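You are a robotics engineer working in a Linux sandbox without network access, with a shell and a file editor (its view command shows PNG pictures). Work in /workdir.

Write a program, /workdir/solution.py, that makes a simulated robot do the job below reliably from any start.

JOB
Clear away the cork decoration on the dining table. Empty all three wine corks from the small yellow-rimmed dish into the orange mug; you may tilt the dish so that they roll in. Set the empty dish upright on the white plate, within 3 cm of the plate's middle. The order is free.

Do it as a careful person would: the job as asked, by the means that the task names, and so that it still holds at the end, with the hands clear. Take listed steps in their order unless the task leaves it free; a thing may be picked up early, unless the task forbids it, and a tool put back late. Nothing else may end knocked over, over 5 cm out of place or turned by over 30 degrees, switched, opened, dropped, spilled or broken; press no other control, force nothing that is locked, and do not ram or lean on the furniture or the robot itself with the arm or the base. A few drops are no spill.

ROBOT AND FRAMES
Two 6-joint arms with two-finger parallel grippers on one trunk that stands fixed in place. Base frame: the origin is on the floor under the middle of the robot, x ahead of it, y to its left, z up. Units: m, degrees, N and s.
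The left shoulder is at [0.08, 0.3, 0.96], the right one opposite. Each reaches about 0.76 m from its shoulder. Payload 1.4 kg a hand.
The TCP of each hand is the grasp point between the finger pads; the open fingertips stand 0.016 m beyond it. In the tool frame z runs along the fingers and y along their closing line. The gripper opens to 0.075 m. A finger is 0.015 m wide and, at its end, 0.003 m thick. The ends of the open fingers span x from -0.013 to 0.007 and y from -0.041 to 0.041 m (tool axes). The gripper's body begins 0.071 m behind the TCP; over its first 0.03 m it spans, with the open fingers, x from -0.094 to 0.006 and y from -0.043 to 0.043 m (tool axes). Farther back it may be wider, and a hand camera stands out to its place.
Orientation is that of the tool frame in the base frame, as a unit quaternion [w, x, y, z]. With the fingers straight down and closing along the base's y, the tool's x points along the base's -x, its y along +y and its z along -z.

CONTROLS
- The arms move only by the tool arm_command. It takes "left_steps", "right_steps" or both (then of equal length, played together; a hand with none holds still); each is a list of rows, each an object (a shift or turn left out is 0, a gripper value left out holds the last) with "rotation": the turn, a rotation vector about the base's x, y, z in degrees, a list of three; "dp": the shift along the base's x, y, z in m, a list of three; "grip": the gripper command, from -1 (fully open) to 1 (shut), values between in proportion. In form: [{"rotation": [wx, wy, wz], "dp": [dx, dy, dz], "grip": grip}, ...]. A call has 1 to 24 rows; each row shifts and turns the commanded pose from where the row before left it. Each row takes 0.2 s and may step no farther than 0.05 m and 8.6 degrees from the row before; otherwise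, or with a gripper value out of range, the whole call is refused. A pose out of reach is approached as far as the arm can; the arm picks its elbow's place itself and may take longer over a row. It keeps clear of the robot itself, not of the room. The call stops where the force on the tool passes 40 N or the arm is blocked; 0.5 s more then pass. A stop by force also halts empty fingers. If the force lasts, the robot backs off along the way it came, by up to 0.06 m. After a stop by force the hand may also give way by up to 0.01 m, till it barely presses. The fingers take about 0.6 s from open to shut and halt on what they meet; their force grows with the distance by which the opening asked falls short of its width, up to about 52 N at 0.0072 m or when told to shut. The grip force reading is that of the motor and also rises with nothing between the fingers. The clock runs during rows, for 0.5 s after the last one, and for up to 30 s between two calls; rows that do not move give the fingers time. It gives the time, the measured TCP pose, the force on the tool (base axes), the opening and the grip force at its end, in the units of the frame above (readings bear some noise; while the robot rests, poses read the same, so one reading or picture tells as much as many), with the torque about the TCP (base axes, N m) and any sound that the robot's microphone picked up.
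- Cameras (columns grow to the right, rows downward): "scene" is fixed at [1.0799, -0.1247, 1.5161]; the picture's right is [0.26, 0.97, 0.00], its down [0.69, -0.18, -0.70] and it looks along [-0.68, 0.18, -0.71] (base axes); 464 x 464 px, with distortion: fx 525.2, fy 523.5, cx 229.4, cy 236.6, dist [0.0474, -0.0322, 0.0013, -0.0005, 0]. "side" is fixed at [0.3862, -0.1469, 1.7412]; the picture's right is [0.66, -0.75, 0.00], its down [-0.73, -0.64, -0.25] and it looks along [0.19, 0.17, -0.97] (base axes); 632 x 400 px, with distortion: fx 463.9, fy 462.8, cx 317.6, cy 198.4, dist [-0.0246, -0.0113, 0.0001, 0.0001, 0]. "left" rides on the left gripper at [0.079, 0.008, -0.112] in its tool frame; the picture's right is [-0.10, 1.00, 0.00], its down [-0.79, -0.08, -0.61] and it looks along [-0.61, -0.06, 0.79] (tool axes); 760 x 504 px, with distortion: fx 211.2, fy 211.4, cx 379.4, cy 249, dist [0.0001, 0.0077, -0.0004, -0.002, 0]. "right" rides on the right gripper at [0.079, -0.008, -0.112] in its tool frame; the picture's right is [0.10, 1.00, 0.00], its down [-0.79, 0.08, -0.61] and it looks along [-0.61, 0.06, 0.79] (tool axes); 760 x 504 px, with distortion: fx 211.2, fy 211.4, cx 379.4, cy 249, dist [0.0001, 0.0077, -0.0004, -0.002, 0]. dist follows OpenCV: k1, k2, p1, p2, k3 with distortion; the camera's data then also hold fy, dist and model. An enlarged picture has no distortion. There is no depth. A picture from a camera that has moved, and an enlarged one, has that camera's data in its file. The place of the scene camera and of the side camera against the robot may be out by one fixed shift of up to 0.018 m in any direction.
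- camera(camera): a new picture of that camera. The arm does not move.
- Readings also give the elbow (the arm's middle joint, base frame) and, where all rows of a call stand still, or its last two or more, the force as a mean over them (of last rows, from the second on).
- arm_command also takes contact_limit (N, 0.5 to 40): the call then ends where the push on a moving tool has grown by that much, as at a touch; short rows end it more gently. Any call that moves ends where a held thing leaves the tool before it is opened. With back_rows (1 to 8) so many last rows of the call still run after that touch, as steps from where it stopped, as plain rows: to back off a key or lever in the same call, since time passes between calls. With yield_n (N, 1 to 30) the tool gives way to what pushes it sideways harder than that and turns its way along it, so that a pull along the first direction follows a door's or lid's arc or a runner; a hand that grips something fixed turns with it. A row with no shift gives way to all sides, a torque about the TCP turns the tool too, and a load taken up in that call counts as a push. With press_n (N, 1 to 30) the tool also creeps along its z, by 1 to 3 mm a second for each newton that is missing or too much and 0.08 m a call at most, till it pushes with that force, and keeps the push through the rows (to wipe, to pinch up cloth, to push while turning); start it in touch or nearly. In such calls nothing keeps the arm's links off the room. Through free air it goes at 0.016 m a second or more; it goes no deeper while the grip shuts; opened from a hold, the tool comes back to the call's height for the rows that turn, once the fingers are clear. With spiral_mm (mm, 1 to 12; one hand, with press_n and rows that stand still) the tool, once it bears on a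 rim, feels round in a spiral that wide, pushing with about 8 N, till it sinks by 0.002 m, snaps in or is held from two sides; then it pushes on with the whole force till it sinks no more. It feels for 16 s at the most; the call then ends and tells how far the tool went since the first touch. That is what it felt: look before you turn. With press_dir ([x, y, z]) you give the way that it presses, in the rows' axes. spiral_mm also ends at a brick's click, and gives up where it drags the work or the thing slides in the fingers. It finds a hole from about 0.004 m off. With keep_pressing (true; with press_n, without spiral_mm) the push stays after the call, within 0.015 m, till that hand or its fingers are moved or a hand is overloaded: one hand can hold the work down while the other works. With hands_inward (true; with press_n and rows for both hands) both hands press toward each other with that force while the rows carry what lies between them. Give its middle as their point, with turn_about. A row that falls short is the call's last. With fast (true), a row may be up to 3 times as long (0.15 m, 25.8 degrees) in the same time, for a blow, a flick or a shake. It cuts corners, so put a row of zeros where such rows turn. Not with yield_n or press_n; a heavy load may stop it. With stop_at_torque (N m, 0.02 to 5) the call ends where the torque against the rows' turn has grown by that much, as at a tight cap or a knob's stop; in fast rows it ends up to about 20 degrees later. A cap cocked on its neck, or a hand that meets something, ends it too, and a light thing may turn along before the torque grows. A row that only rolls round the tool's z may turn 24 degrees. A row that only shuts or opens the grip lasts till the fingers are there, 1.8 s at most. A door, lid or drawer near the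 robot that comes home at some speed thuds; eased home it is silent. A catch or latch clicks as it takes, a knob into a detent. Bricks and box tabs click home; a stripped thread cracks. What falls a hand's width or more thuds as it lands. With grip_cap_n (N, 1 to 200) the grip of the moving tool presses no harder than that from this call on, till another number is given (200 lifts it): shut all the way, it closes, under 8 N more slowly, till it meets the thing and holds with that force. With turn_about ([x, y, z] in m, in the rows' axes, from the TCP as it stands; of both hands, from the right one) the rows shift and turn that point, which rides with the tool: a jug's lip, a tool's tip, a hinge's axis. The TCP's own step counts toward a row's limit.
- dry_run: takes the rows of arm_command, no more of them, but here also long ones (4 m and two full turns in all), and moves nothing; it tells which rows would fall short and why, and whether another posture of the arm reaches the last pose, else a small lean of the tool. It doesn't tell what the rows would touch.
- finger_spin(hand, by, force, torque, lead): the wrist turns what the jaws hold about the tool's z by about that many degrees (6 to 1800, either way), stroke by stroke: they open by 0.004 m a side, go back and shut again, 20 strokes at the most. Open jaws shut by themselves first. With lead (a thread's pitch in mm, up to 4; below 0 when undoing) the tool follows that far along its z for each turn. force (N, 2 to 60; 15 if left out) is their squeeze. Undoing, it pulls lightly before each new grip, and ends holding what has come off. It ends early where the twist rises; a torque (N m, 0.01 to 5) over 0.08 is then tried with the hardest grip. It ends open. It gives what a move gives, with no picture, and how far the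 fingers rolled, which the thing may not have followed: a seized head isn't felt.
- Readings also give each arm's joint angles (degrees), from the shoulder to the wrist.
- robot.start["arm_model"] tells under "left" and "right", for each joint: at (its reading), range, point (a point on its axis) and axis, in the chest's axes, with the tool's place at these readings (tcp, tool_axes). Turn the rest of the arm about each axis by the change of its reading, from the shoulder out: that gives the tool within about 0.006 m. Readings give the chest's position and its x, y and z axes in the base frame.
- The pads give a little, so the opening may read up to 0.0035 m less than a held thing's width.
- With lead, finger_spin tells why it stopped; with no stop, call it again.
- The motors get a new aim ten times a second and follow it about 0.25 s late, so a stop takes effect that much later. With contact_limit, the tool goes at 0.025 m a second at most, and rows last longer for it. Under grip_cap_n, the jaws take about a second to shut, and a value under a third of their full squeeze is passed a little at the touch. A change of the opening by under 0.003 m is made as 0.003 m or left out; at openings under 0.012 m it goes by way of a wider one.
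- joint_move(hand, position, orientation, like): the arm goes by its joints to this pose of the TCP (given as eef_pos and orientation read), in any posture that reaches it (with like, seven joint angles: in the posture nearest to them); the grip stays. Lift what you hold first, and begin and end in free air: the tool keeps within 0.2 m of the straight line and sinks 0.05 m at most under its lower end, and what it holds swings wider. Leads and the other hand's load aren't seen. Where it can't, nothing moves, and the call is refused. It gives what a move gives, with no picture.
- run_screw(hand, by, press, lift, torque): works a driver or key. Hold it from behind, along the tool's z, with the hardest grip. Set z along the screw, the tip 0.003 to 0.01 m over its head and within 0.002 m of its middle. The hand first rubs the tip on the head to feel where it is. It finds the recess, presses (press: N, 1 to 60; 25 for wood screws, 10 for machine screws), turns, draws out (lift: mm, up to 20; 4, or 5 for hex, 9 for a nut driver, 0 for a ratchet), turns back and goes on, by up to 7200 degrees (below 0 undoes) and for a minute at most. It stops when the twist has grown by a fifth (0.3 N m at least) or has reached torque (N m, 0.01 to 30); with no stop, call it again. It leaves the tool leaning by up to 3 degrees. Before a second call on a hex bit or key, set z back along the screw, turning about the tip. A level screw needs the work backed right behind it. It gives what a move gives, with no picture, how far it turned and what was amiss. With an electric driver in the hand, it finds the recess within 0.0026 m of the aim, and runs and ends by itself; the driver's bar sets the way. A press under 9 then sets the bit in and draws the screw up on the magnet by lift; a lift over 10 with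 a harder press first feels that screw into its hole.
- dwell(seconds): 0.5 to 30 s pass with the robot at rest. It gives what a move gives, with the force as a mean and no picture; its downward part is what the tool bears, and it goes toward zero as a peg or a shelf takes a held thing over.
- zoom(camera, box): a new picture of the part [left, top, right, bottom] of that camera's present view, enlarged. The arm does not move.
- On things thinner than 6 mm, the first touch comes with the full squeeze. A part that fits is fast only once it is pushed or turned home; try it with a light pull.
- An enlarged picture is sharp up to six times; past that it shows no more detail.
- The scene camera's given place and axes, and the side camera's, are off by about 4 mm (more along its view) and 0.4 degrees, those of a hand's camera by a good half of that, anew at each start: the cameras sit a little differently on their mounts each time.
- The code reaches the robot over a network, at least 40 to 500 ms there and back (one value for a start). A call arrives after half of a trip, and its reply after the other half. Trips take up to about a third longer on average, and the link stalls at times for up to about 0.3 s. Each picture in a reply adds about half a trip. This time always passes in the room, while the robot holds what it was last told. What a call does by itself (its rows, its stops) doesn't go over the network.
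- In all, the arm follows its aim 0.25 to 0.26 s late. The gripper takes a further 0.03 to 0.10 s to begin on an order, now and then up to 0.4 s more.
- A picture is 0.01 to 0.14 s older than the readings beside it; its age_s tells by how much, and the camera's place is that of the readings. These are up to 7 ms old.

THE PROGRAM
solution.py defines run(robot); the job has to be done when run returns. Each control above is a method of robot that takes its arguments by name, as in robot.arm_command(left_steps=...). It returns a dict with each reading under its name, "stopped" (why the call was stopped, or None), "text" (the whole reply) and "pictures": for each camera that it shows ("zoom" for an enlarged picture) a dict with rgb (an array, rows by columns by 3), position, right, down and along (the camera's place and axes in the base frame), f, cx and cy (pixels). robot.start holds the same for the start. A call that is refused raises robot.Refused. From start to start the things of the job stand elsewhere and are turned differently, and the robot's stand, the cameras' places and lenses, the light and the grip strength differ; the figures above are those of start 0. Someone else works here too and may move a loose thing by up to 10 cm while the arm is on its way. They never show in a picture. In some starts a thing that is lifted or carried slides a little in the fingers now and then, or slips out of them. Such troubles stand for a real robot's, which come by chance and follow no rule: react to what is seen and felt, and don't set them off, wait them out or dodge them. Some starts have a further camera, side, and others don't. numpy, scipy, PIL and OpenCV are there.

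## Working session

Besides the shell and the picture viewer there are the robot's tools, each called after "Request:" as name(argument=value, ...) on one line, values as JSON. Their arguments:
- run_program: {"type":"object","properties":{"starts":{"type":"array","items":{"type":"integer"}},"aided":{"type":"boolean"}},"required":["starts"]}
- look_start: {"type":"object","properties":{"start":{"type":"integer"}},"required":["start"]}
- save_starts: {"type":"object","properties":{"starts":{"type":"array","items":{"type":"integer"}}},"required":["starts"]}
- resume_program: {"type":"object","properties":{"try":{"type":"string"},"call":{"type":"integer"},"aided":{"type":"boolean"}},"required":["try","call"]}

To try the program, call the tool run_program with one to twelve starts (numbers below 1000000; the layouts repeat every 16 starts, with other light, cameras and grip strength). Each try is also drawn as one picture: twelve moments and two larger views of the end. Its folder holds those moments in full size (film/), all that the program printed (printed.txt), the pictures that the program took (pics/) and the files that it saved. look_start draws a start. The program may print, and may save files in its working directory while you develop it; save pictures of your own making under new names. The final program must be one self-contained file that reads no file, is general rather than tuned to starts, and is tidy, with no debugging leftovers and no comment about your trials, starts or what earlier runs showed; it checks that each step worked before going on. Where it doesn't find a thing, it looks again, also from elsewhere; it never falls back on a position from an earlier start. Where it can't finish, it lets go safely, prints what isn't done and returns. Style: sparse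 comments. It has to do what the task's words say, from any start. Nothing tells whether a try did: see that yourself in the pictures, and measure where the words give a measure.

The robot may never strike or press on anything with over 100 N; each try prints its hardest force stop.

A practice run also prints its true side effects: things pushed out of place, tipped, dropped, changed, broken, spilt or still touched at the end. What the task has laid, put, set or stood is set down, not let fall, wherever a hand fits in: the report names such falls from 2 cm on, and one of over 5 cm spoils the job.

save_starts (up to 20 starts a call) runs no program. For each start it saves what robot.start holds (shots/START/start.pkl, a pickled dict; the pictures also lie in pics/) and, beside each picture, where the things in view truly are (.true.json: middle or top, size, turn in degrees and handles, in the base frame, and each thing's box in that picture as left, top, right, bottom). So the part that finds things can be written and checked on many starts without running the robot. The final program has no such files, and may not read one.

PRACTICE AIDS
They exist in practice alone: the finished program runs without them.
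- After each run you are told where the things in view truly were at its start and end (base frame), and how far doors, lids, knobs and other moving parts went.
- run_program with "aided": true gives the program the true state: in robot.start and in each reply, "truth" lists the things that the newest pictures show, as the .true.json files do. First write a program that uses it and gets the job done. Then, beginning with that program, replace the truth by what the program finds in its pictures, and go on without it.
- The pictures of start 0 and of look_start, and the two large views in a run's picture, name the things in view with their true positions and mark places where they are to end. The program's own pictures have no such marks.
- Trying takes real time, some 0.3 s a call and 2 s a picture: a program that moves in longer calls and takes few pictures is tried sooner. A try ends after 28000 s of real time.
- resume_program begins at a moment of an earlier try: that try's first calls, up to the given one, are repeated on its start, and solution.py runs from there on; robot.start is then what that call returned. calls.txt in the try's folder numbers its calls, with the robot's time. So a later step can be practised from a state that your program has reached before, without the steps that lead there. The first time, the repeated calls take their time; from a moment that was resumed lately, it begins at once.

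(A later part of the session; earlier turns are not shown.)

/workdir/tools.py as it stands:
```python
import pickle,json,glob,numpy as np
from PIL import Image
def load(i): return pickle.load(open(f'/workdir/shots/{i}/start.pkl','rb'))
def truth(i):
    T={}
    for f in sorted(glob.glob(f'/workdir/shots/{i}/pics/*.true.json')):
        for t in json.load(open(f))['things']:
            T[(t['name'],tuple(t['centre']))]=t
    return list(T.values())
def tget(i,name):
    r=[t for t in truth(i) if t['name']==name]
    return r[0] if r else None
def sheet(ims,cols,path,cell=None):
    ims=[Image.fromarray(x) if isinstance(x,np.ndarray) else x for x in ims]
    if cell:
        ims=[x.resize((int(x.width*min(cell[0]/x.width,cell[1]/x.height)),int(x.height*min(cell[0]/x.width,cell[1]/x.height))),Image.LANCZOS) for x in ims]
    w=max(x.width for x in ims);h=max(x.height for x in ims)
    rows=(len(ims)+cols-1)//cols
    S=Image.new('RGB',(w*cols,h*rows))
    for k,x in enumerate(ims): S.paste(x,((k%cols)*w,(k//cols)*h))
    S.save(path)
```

View /workdir/pics/scene.png

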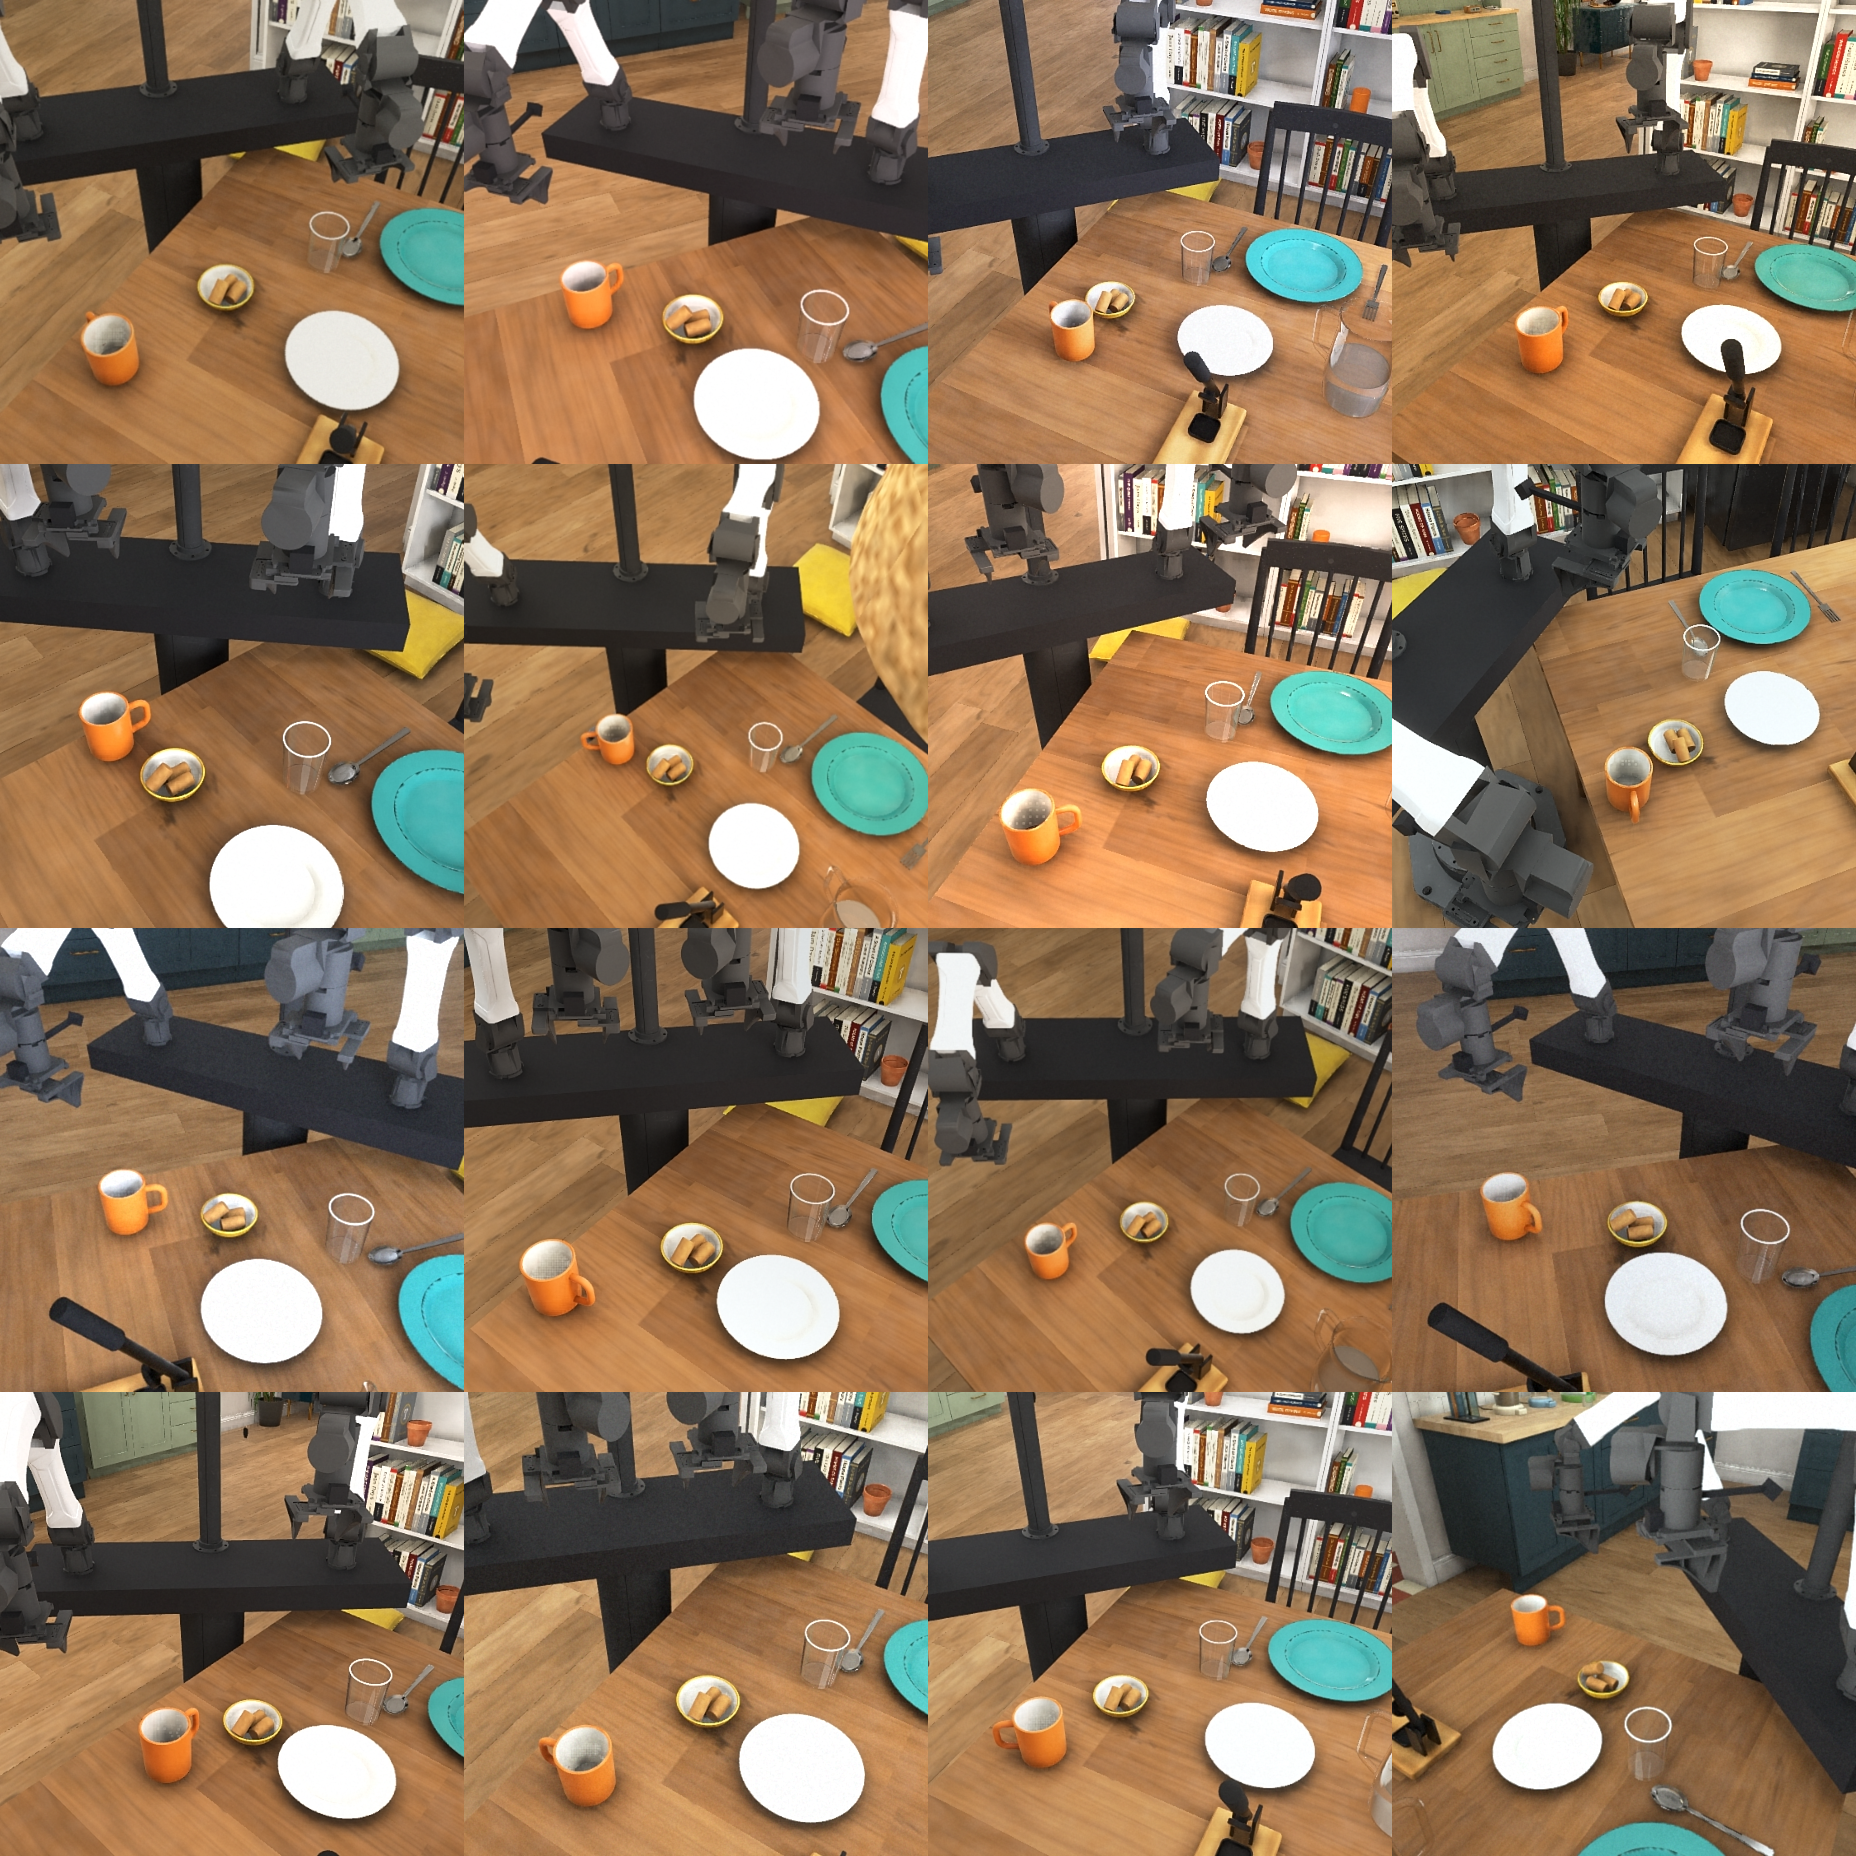

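View /workdir/pics/side.png

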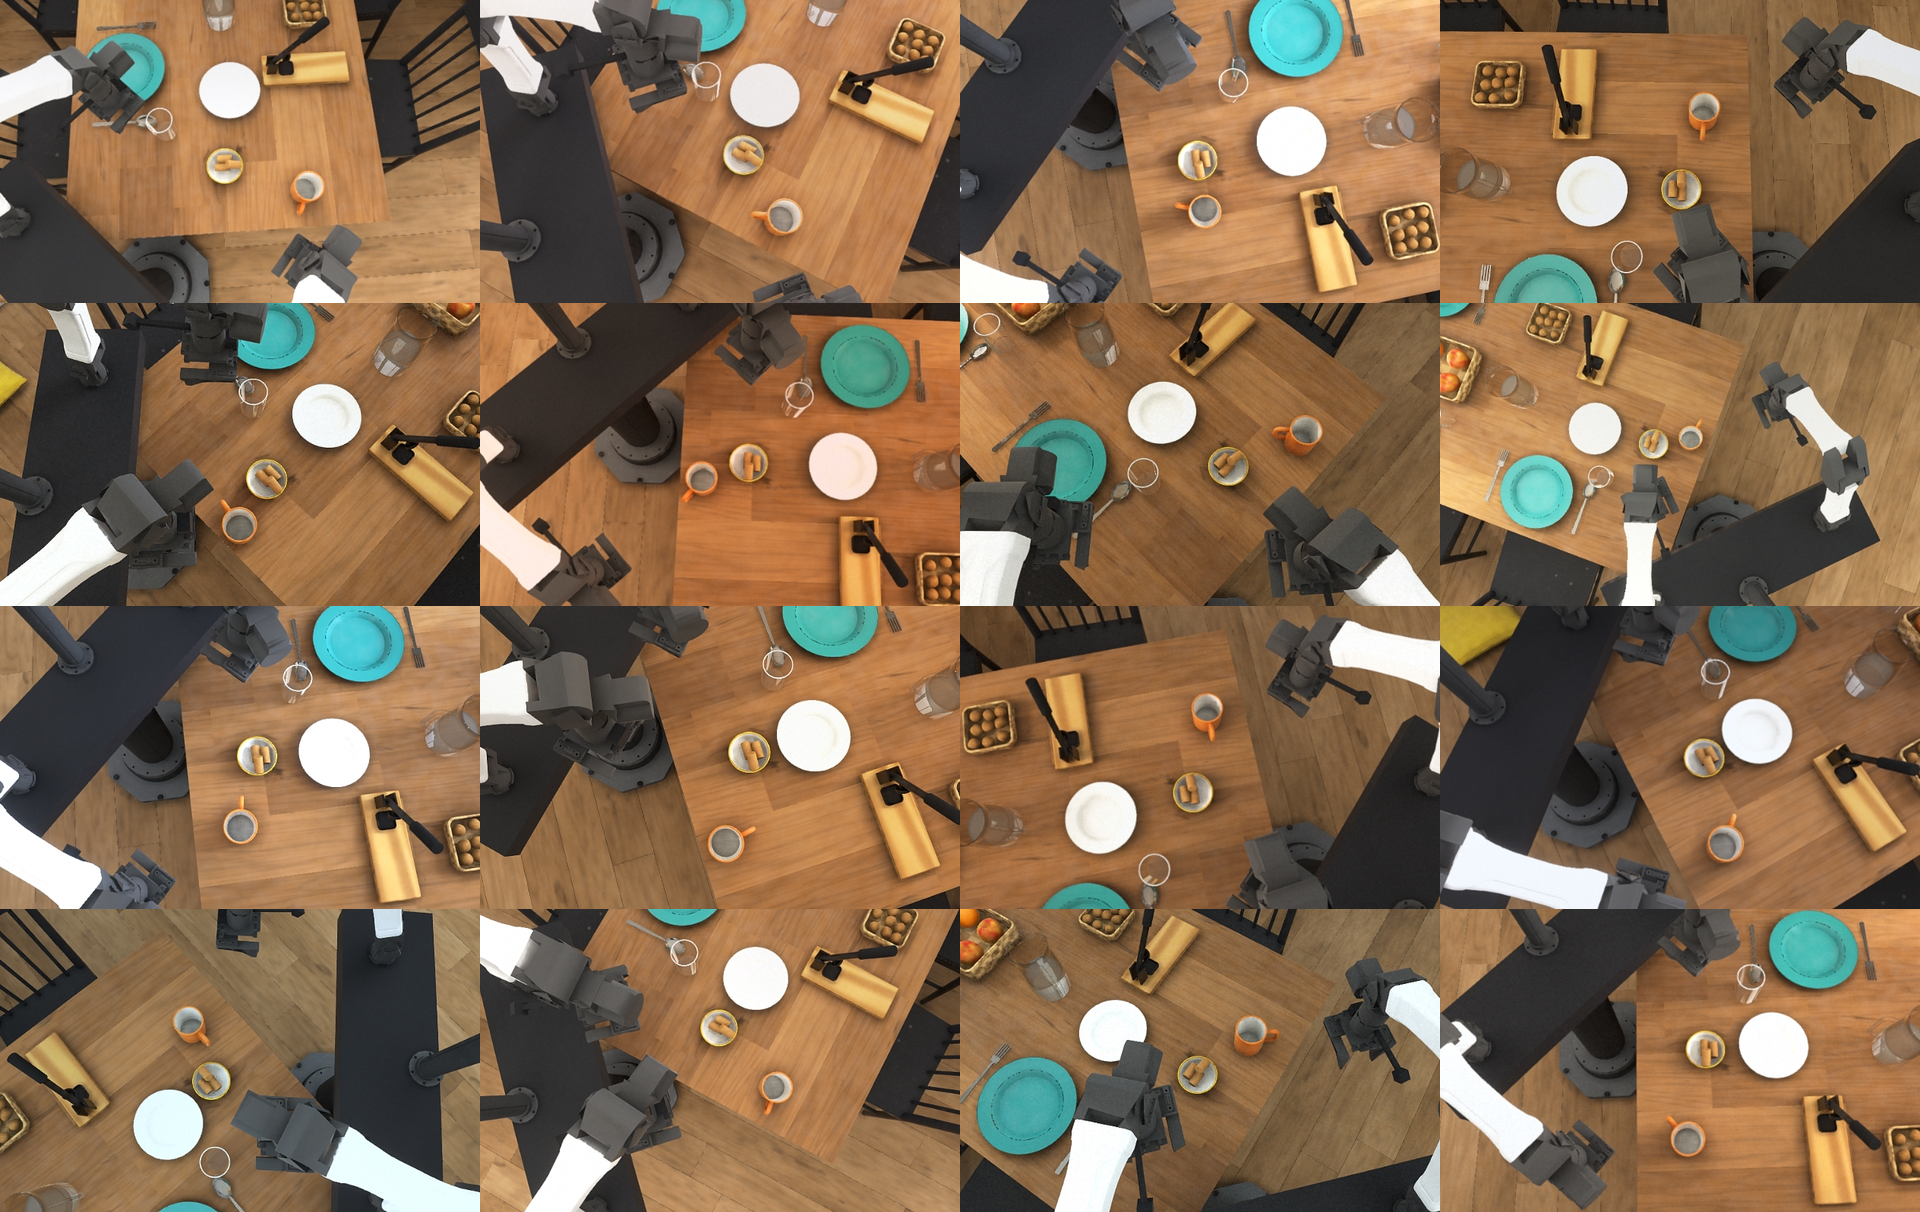

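```bash
cd /workdir; cat > solution.py <<'E'
import numpy as np, pickle, os, sys
def proj(c,P):
    d=np.asarray(P,float)-c['position']
    return np.array([c['cx']+c['f']*(d@c['right'])/(d@c['along']),c['cy']+c['f']*(d@c['down'])/(d@c['along'])])
def run(robot):
    s=robot.start
    print(os.getcwd(), os.path.exists('/workdir/tools.py'), [a for a in dir(robot) if a[0]!='_'])
    print(s['truth'])
    T={t['name']:t for t in (s['truth']['things'] if isinstance(s['truth'],dict) else s['truth'])}
    for cam in ('scene','side'):
        c=s['pictures'][cam]
        for n,h in (('small dish',40),('mug',45),('side plate',70)):
            u,v=proj(c,T[n]['centre'])
            r=robot.zoom(camera=cam,box=[int(u-h),int(v-h),int(u+h),int(v+h)])
            print(cam,n,{k:(b if k!='rgb' else b.shape) for k,b in r['pictures']['zoom'].items()}, r['clock'] if 'clock' in r else None)
    print(r['text'], list(r))
    r=robot.arm_command(right_steps=[{'dp':[0.02,0.04,0.01],'rotation':[0,-4,5]}]*5+[{}]*2)
    print(r['text'], list(r), list(r['pictures']))
    r=robot.camera(camera='right')
    print(r['text'])
    r=robot.zoom(camera='right',box=[280,120,480,320])
    print({k:(b if k!='rgb' else b.shape) for k,b in r['pictures']['zoom'].items()})
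    for cam in ('scene','side'):
        c=s['pictures'][cam]
        u,v=proj(c,np.array(r['right_eef_pos'] if 'right_eef_pos' in r else [0.5,-0.1,0.93])+[0,0,0.05]);h=90
        r2=robot.zoom(camera=cam,box=[max(0,int(u-h)),max(0,int(v-h)),int(u+h),int(v+h)])
    r=robot.dry_run(right_steps=[{'dp':[0.2,0.1,-0.1]}])
    print(r)
E
```

```text
(no output)
```

Request:
run_program(starts=[0], aided=true)

```text
start 0: the program ran to its end; ended at 6 s after 12 calls; force stops 0; side effects: none; picture: runs/002_start0/film.png
truly, at the start (base frame, m): wine cork middle [0.51, 0.025, 0.768], turned 43.0 degrees; mug middle [0.595, -0.195, 0.795], turned -156.0 degrees; wine cork middle [0.533, 0.004, 0.786], turned 53.0 degrees; wine cork middle [0.531, 0.036, 0.772], turned 43.0 degrees; small dish middle [0.516, 0.021, 0.765], turned 45.0 degrees; side plate middle [0.699, 0.166, 0.762], turned 46.0 degrees; spoon middle [0.42, 0.337, 0.752], turned -135.0 degrees; tumbler middle [0.484, 0.223, 0.8], turned 45.0 degrees; dinner plate middle [0.537, 0.453, 0.762], turned 45.0 degrees; fork middle [0.651, 0.566, 0.751], turned -135.0 degrees
truly, at the end (base frame, m): wine cork middle [0.51, 0.025, 0.768], turned 43.0 degrees; mug middle [0.595, -0.195, 0.795], turned -156.0 degrees; wine cork middle [0.533, 0.004, 0.786], turned 53.0 degrees; wine cork middle [0.531, 0.036, 0.772], turned 43.0 degrees; small dish middle [0.516, 0.021, 0.765], turned 45.0 degrees; side plate middle [0.699, 0.166, 0.762], turned 46.0 degrees; spoon middle [0.42, 0.337, 0.752], turned -135.0 degrees; tumbler middle [0.484, 0.223, 0.8], turned 45.0 degrees; dinner plate middle [0.537, 0.453, 0.762], turned 45.0 degrees; fork middle [0.651, 0.566, 0.751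], turned -135.0 degrees; nutcracker lever middle [0.879, 0.068, 0.925], turned to 0.1 degrees (shut 0.0, open 60.0)
truly, parts that move: nutcracker lever turns from 0 (shut) to 60 (open) degrees: 0.1 at the start, 0.1 to 0.1 on the way, 0.1 at the end
ht_moment', 'right_grip_width', 'right_grasp_force', 'right_joint angles', 'right_elbow', "right joints allow a turn about the tool's z of", 'chest position', 'chest axes', 'truth', 'pictures'] []
taken
{'position': array([ 0.3965, -0.1499,  1.0149]), 'right': array([-0.4936,  0.8629, -0.109 ]), 'down': array([0.4245, 0.3484, 0.8357]), 'along': array([ 0.759 ,  0.3662, -0.5383]), 'f': 533.7, 'cx': 377.6, 'cy': 324.9, 'age_s': 0.04, 'rgb': (505, 760, 3)}
{'stopped': None, 'text': "right hand would fall short: row 1 (row 1: the arm can't take that pose from this posture; short by 0.18 m and 0.0 degrees; no clear posture reaches the last pose from here)", 'right hand would fall short': "row 1 (row 1: the arm can't take that pose from this posture; short by 0.18 m and 0.0 degrees; no clear posture reaches the last pose from here)", 'truth': [{'name': 'wine cork', 'centre': [0.51, 0.025, 0.768], 'size': [0.023, 0.023, 0.042], 'yaw': 43.0, 'tilt': 90, 'foot_top_z': [0.755, 0.782]}, {'name': 'mug', 'centre': [0.595, -0.195, 0.795], 'size': [0.115, 0.076, 0.09], 'yaw': -156.0, 'tilt': 0, 'foot_top_z': [0.75, 0.84], 'handles': [[0.548, -0.215, 0.801]]}, {'name': 'wine cork', 'centre': [0.533, 0.004, 0.786], 'size': [0.023, 0.023, 0.042], 'yaw': 53.0, 'tilt': 124, 'foot_top_z': [0.763, 0.809]}, {'name': 'wine cork', 'centre': [0.531, 0.036, 0.772], 'size': [0.023, 0.023, 0.042], 'yaw': 43.0, 'tilt': 90, 'foot_top_z': [0.759, 0.784]}, {'name': 'small dish', 'centre': [0.516, 0.021, 0.765], 'size': [0.1, 0.098, 0.03], 'yaw': 45.0,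 'tilt': 0, 'foot_top_z': [0.75, 0.78]}, {'name': 'side plate', 'centre': [0.699, 0.166, 0.762], 'size': [0.18, 0.18, 0.024], 'yaw': 46.0, 'tilt': 0, 'foot_top_z': [0.75, 0.774]}, {'name': 'spoon', 'centre': [0.42, 0.337, 0.752], 'size': [0.034, 0.188, 0.005], 'yaw': -135.0, 'tilt': 0, 'foot_top_z': [0.75, 0.755]}, {'name': 'tumbler', 'centre': [0.484, 0.223, 0.8], 'size': [0.07, 0.068, 0.1], 'yaw': 45.0, 'tilt': 0, 'foot_top_z': [0.75, 0.85]}, {'name': 'dinner plate', 'centre': [0.537, 0.453, 0.762], 'size': [0.25, 0.25, 0.024], 'yaw': 45.0, 'tilt': 0, 'foot_top_z': [0.75, 0.774]}, {'name': 'fork', 'centre': [0.651, 0.566, 0.751], 'size': [0.024, 0.19, 0.003], 'yaw': -135.0, 'tilt': 0, 'foot_top_z': [0.75, 0.753]}, {'name': 'nutcracker lever', 'centre': [0.879, 0.068, 0.925], 'handles': [[0.895, 0.053, 0.966]], 'moves': 'turns', 'axis': [0.71, 0.71, 0.0], 'pivot': [0.831, 0.117, 0.81], 'now': 0.1, 'shut_open': [0.0, 60.0]}], 'pictures': {}}
```

```bash
cd /workdir/runs/002_start0; ls . pics film; cat calls.txt; cut -c1-900 printed.txt | grep -v "^\[{'name"
```

```text
.:
calls.txt
film
film.png
pics
printed.txt
solution.py

film:
00_0s.png
01_0s.png
02_0s.png
03_5s.png
04_5s.png
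05_5s.png
06_5s.png
07_5s.png
08_5s.png
09_6s.png
10_6s.png
11_6s.png

pics:
000_left.json
000_left.png
000_right.json
000_right.png
000_scene.json
000_scene.png
000_side.json
000_side.png
001_zoom.json
001_zoom.png
002_zoom.json
002_zoom.png
003_zoom.json
003_zoom.png
004_zoom.json
004_zoom.png
005_zoom.json
005_zoom.png
006_zoom.json
006_zoom.png
008_right.json
008_right.png
009_zoom.json
009_zoom.png
010_zoom.json
010_zoom.png
012_zoom.json
012_zoom.png
1 0.2 s zoom
2 0.5 s zoom
3 0.9 s zoom
4 1.2 s zoom
5 1.6 s zoom
6 1.9 s zoom
7 4.2 s arm_command
8 4.4 s camera
9 4.8 s zoom
10 5.2 s zoom
11 5.5 s zoom
12 5.8 s dry_run
/workdir/runs/002_start0 True ['Refused', 'start']
scene small dish {'position': array([ 1.0799, -0.1247,  1.5161]), 'right': array([0.2589, 0.9659, 0.    ]), 'down': array([ 0.6898, -0.1849, -0.7   ]), 'along': array([-0.6761,  0.1813, -0.7142]), 'f': 3043.5, 'cx': 251.5, 'cy': -118.4, 'age_s': 0.035, 'rgb': (464, 464, 3)} None
scene mug {'position': array([ 1.0799, -0.1247,  1.5161]), 'right': array([0.2589, 0.9659, 0.    ]), 'down': array([ 0.6898, -0.1849, -0.7   ]), 'along': array([-0.6761,  0.1813, -0.7142]), 'f': 2714.3, 'cx': 860.7, 'cy': -362.4, 'age_s': 0.028, 'rgb': (464, 464, 3)} None
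scene side plate {'position': array([ 1.0799, -0.1247,  1.5161]), 'right': array([0.2589, 0.9659, 0.    ]), 'down': array([ 0.6898, -0.1849, -0.7   ]), 'along': array([-0.6761,  0.1813, -0.7142]), 'f': 1749.2, 'cx': -141.0, 'cy': -200.4, 'age_s': 0.02, 'rgb': (464, 464, 3)} None
side small dish {'position': array([ 0.3862, -0.1469,  1.7412]), 'right': array([ 0.6586, -0.7525,  0.    ]), 'down': array([-0.7285, -0.6376, -0.2507]), 'along': array([ 0.1886,  0.1651, -0.9681]), 'f': 2286.6, 'cx': 412.5, 'cy': 100.9, 'age_s': 0.049, 'rgb': (396, 632, 3)} None
side mug {'position': array([ 0.3862, -0.1469,  1.7412]), 'right': array([ 0.6586, -0.7525,  0.    ]), 'down': array([-0.7285, -0.6376, -0.2507]), 'along': array([ 0.1886,  0.1651, -0.9681]), 'f': 2027.8, 'cx': -53.8, 'cy': -50.8, 'age_s': 0.031, 'rgb': (396, 632, 3)} None
side side plate {'position': array([ 0.3862, -0.1469,  1.7412]), 'right': array([ 0.6586, -0.7525,  0.    ]), 'down': array([-0.7285, -0.6376, -0.2507]), 'along': array([ 0.1886,  0.1651, -0.9681]), 'f': 1302.7, 'cx': 354.2, 'cy': 425.0, 'age_s': 0.047, 'rgb': (396, 632, 3)} None
2.81 times; it has an f, cx and cy of its own ['stopped', 'text', '2.81 times; it has an f, cx and cy of its own', 'truth', 'pictures']
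clock: 4.2
left_eef_pos: [0.3934, 0.303, 0.8882]
left_orientation: [-0.008, 0.0, 1.0, 0.004]
left_ft_force: [0.1, 0.1, -0.3]
left_mean force: [-0.36, 0.21, -0.1]
left_moment: [0.01, 0.0, -0.02]
left_grip_width: 0.0751
left_grasp_force: 0.1
left_joint angles: [-0.3, 26.7, 0.0, 92.8, 61.5, 90.4, -0.2]
left_elbow: [0.1978, 0.301, 1.196]
right_eef_pos: [0.4981, -0.101, 0.9365]
right_orientation: [0.177, -0.215, 0.96, 0.0]
right_ft_force: [-2.4, -0.6, -0.5]
right_mean force: [-3.79, -2.15, -0.88]
right_moment: [0.06, 0.02, -0.02]
right_grip_width: 0.0751
right_grasp_force: 0.0
right_joint angles: [26.1, 39.7, 0.0, 60.9, 59.4, 94.7, -0.1]
right_elbow: [0.23, -0.217, 1.1631]
right joints allow a turn about the tool's z of: [120.0, -120.0]
chest position: [-0.0, -0.0, 0.9601]
chest axes: [[1.0, 0.0, 0.0], [0.0, 1.0, 0.0], [0.0, 0.0, 1.0]] ['stopped', 'text', 'clock', 'left_eef_pos', 'left_orientation', 'left_ft_force', 'left_mean force', 'left_moment', 'left_grip_width', 'left_grasp_force', 'left_joint angles', 'left_elbow', 'right_eef_pos', 'right_orientation', 'right_ft_force', 'right_mean force', 'right_moment', 'right_grip_width', 'right_grasp_force', 'right_joint angles', 'right_elbow', "right joints allow a turn about the tool's z of", 'chest position', 'chest axes', 'truth', 'pictures'] []
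taken
{'position': array([ 0.3965, -0.1499,  1.0149]), 'right': array([-0.4936,  0.8629, -0.109 ]), 'down': array([0.4245, 0.3484, 0.8357]), 'along': array([ 0.759 ,  0.3662, -0.5383]), 'f': 533.7, 'cx': 377.6, 'cy': 324.9, 'age_s': 0.04, 'rgb': (505, 760, 3)}
{'stopped': None, 'text': "right hand would fall short: row 1 (row 1: the arm can't take that pose from this posture; short by 0.18 m and 0.0 degrees; no clear posture reaches the last pose from here)", 'right hand would fall short': "row 1 (row 1: the arm can't take that pose from this posture; short by 0.18 m and 0.0 degrees; no clear posture reaches the last pose from here)", 'truth': [{'name': 'wine cork', 'centre': [0.51, 0.025, 0.768], 'size': [0.023, 0.023, 0.042], 'yaw': 43.0, 'tilt': 90, 'foot_top_z': [0.755, 0.782]}, {'name': 'mug', 'centre': [0.595, -0.195, 0.795], 'size': [0.115, 0.076, 0.09], 'yaw': -156.0, 'tilt': 0, 'foot_top_z': [0.75, 0.84], 'handles': [[0.548, -0.215, 0.801]]}, {'name': 'wine cork', 'centre': [0.533, 0.004, 0.786], 'size': [0.023, 0.023, 0.042], 'yaw': 53.0, 'tilt': 124, 'foot_top_z': [0.763, 0.809]}, {'name': 'wine cork', 'centre': [0.531, 0.036, 0.772
```

```bash
cd /workdir; python3 -c "
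from tools import *
d='runs/002_start0/pics/'
sheet([Image.open(d+f) for f in ['001_zoom.png','002_zoom.png','003_zoom.png','004_zoom.png','005_zoom.png','006_zoom.png','010_zoom.png','012_zoom.png']],3,'pics/a.png')
sheet([Image.open(d+f) for f in ['008_right.png','009_zoom.png']],2,'pics/b.png')
"
```

```text
(no output)
```

View /workdir/pics/a.png

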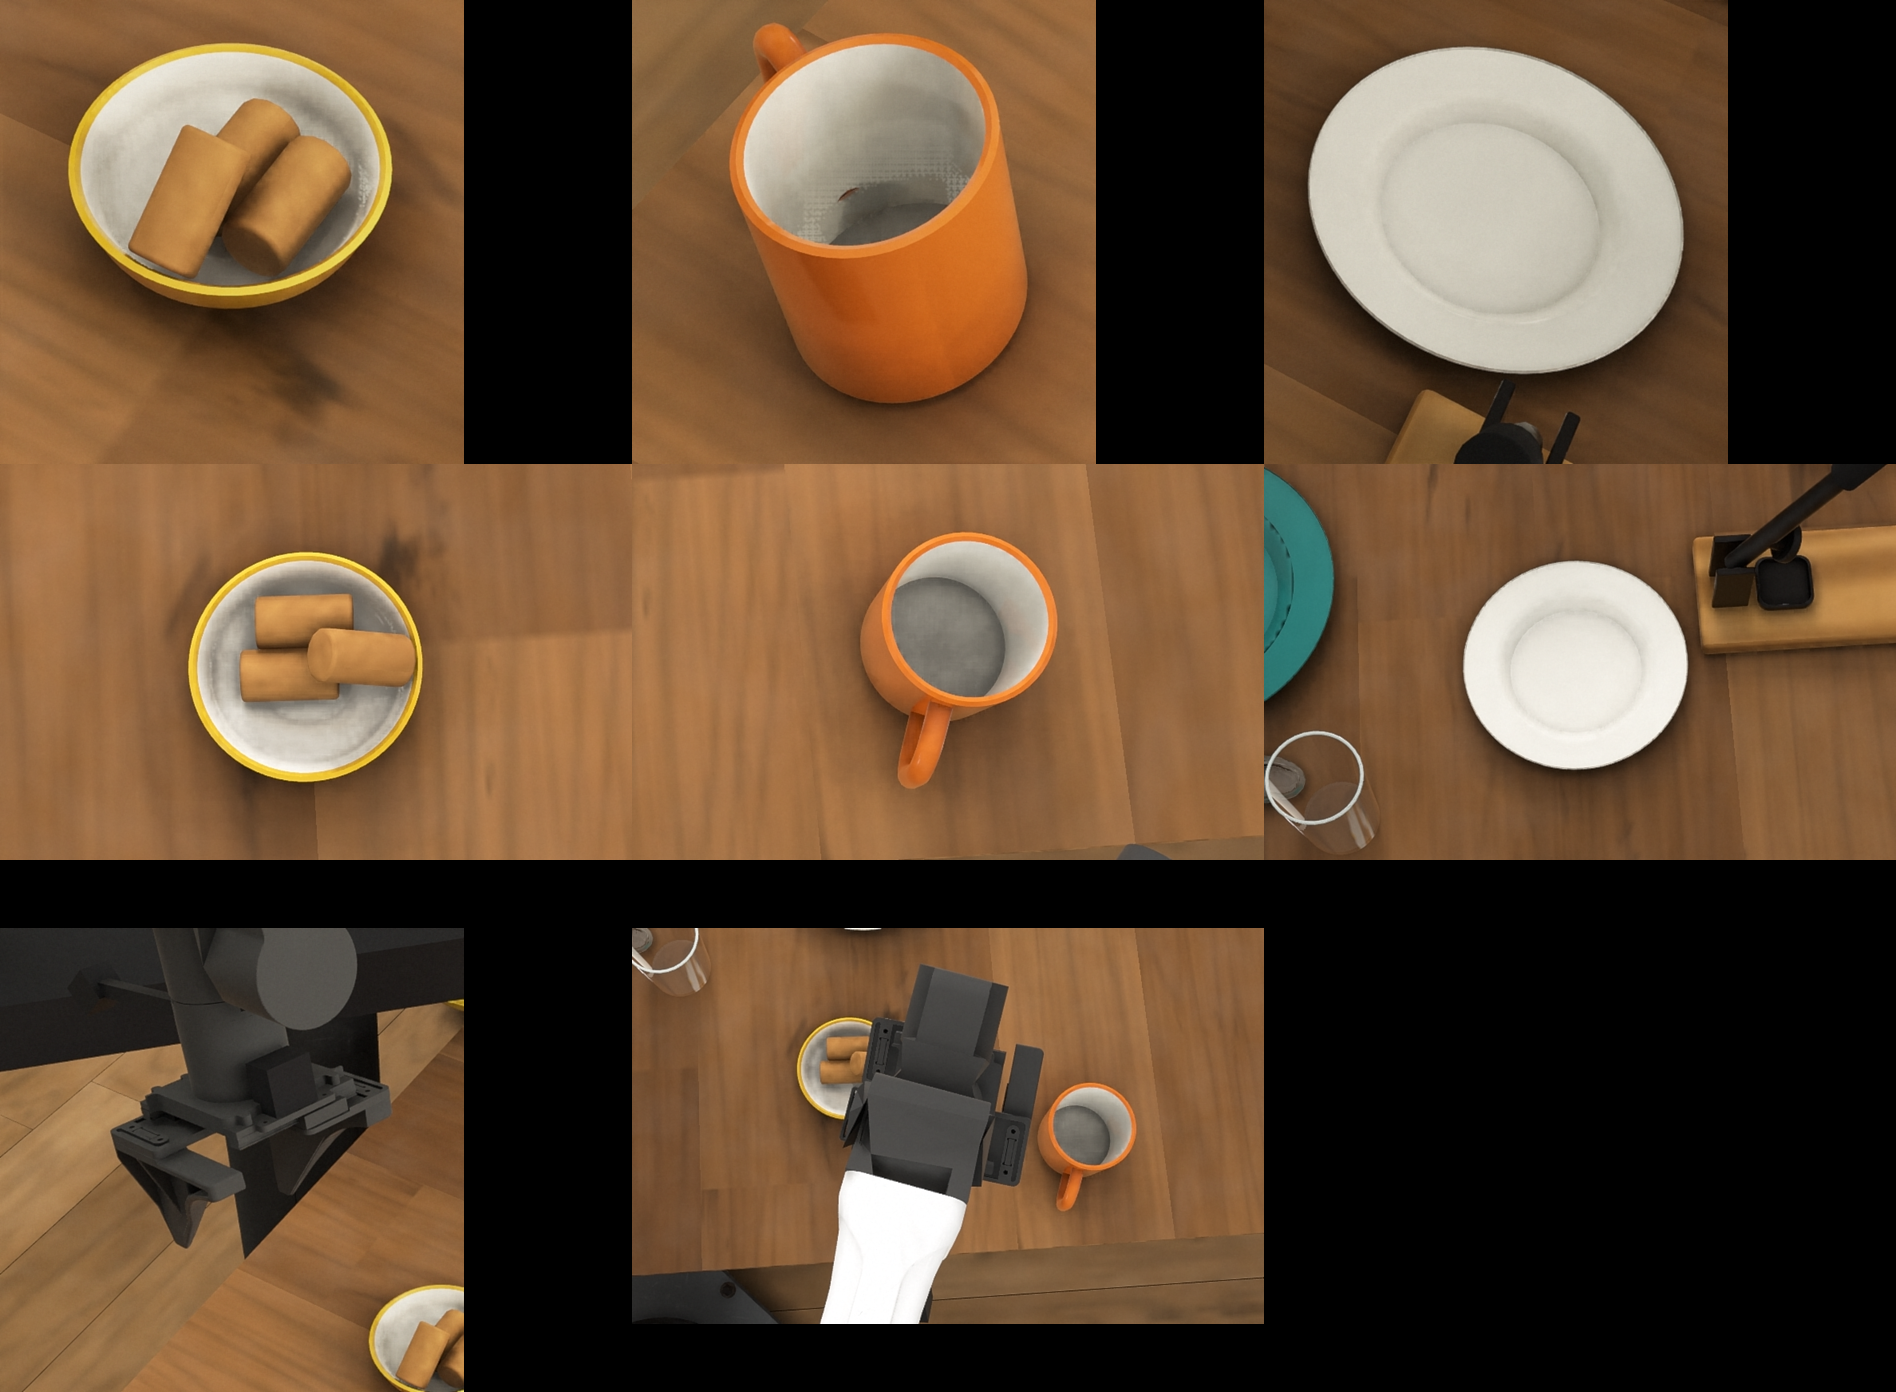

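View /workdir/pics/b.png

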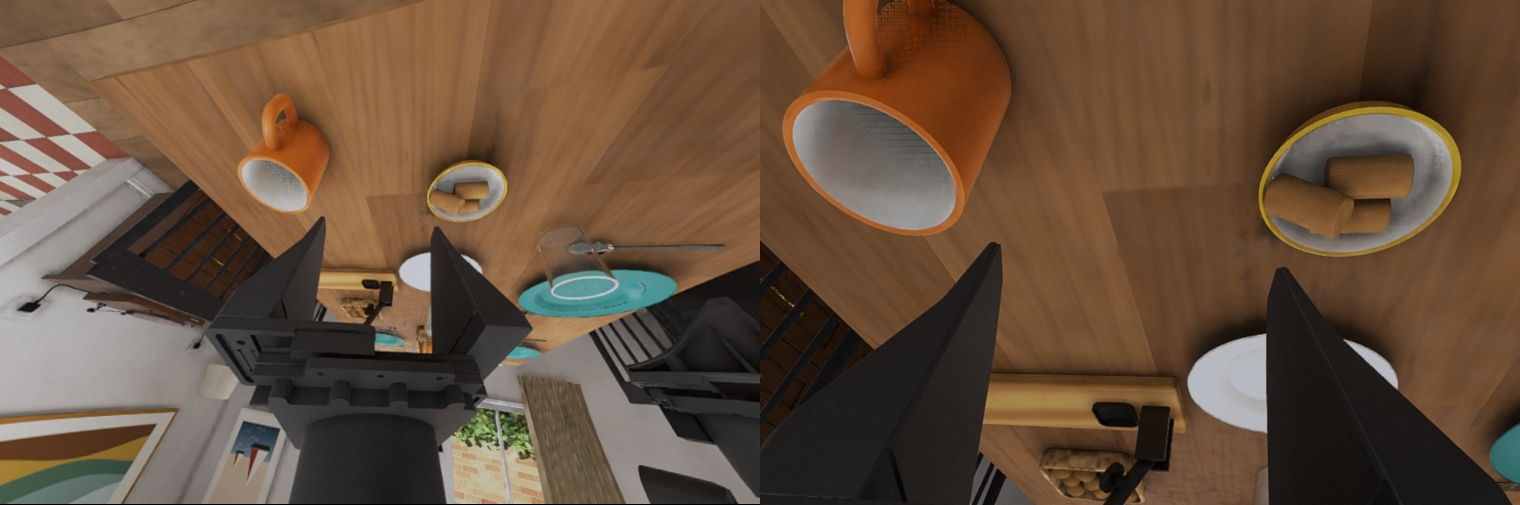

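```bash
mkdir -p /workdir/dev && cd /workdir/dev; cat > base.py <<'E'
import numpy as np, cv2, pickle
from scipy.spatial.transform import Rotation as Rot
def unit(v):
    v=np.asarray(v,float); return v/np.linalg.norm(v,axis=-1,keepdims=True)
def qR(q): return Rot.from_quat([q[1],q[2],q[3],q[0]]).as_matrix()
def rv(v): return Rot.from_rotvec(v,degrees=True).as_matrix()
def logR(R): return Rot.from_matrix(R).as_rotvec(degrees=True)
DOWN=np.diag([-1.,1,-1])
def tool(az,pitch,roll):
    return rv([0,0,az])@rv([0,-pitch,0])@DOWN@rv([0,0,roll])
def pose(r,h): return np.array(r[h+'_eef_pos'],float),qR(r[h+'_orientation'])
def rows(dp,dr,step=0.03,ang=7):
    n=int(max(1,np.ceil(np.linalg.norm(dp)/step),np.ceil(np.linalg.norm(dr)/ang)))
    return [{'dp':list(map(float,np.asarray(dp)/n)),'rotation':list(map(float,np.asarray(dr)/n))} for _ in range(n)]
class Arm:
    def __init__(s,robot,h):
        s.robot,s.h=robot,h; s.r=robot.start; s.cp,s.cR=pose(s.r,h)
    def send(s,rw,**k):
        for i in range(0,len(rw),24):
            s.r=s.robot.arm_command(**{s.h+'_steps':rw[i:i+24]},**k)
            if s.r['stopped']: print('STOP',s.r['stopped']); break
        return s.r
    def go(s,p,R,grip=None,**k):
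        rw=rows(np.asarray(p)-s.cp,logR(R@s.cR.T))
        if grip is not None: rw[0]['grip']=grip
        s.cp,s.cR=np.array(p,float),R
        return s.send(rw,**k)
    def err(s):
        p,R=pose(s.r,s.h); return np.round((p-s.cp)*1000,1),np.round(logR(R@s.cR.T),2)
def proj(c,P):
    d=np.asarray(P,float)-c['position']
    return np.stack([c['cx']+c['f']*(d@c['right'])/(d@c['along']),c['cy']+c['f']*(d@c['down'])/(d@c['along'])],-1)
def slim(r): return {k:v for k,v in r.items() if k not in('text',)}
E
cd /workdir; cat > solution.py <<'E'
import sys; sys.path.insert(0,'/workdir/dev')
from base import *
def run(robot):
    s=robot.start
    T={t['name']:t for t in s['truth']}
    D=np.array(T['small dish']['centre']); D[2]=0.78
    log=[]
    for cam in ('scene','side'):
        c=s['pictures'][cam]
        for n,h in (('small dish',36),('mug',42),('side plate',66)):
            u,v=proj(c,T[n]['centre'])
            r=robot.zoom(camera=cam,box=[max(0,int(u-h)),max(0,int(v-h)),int(u+h),int(v+h)])
            log.append((cam,n,r['pictures']['zoom']))
    pickle.dump((s['truth'],log),open('fixed.pkl','wb'))
    log=[]
    for h,by in (('right',-0.3),('left',0.3)):
        a=Arm(robot,h); p0,R0=a.cp.copy(),a.cR.copy()
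        az=np.degrees(np.arctan2(D[1]-by,D[0]-0.06))
        a.go([0.36,by*0.8,0.98],tool(az,10,0))
        for pitch,roll,back in ((20,0,0.2),(30,0,0.12),(30,0,0.06),(30,0,0.12),(45,0,0.12),(25,45,0.12),(25,90,0.12),(25,90,0.06),(25,90,0.12),(25,0,0.14),(25,-80,0.12),(25,0,0.16)):
            R=tool(az,pitch,roll)
            r=a.go(D-back*R[:,2],R)
            print(h,pitch,roll,back,*a.err(),r[h+'_joint angles'],r[h+'_ft_force'])
            c=robot.camera(camera=h)['pictures'][h]
            log.append((h,(pitch,roll,back),slim(r),c))
        for dp in ([0,0,.002],[0,0,.002],[0,0,.002],[0,0,-.002],[0,0,-.002],[0,0,-.002],[0,0,-.002],[0,0,-.002],[.002,0,0],[.002,0,0],[.002,0,0],[.002,0,0],[0,.002,0],[0,.002,0],[0,.002,0],[0,-.002,0],[0,-.002,0],[0,-.002,0],[0,0,0],[0,0,0]):
            r=a.go(a.cp+dp,a.cR); print(dp,r[h+'_eef_pos'],*a.err(),r[h+'_ft_force'])
        a.go([0.3,by*1.1,1.0],tool(0,0,0))
    pickle.dump(log,open('hand.pkl','wb'))
E
```

```text
(no output)
```

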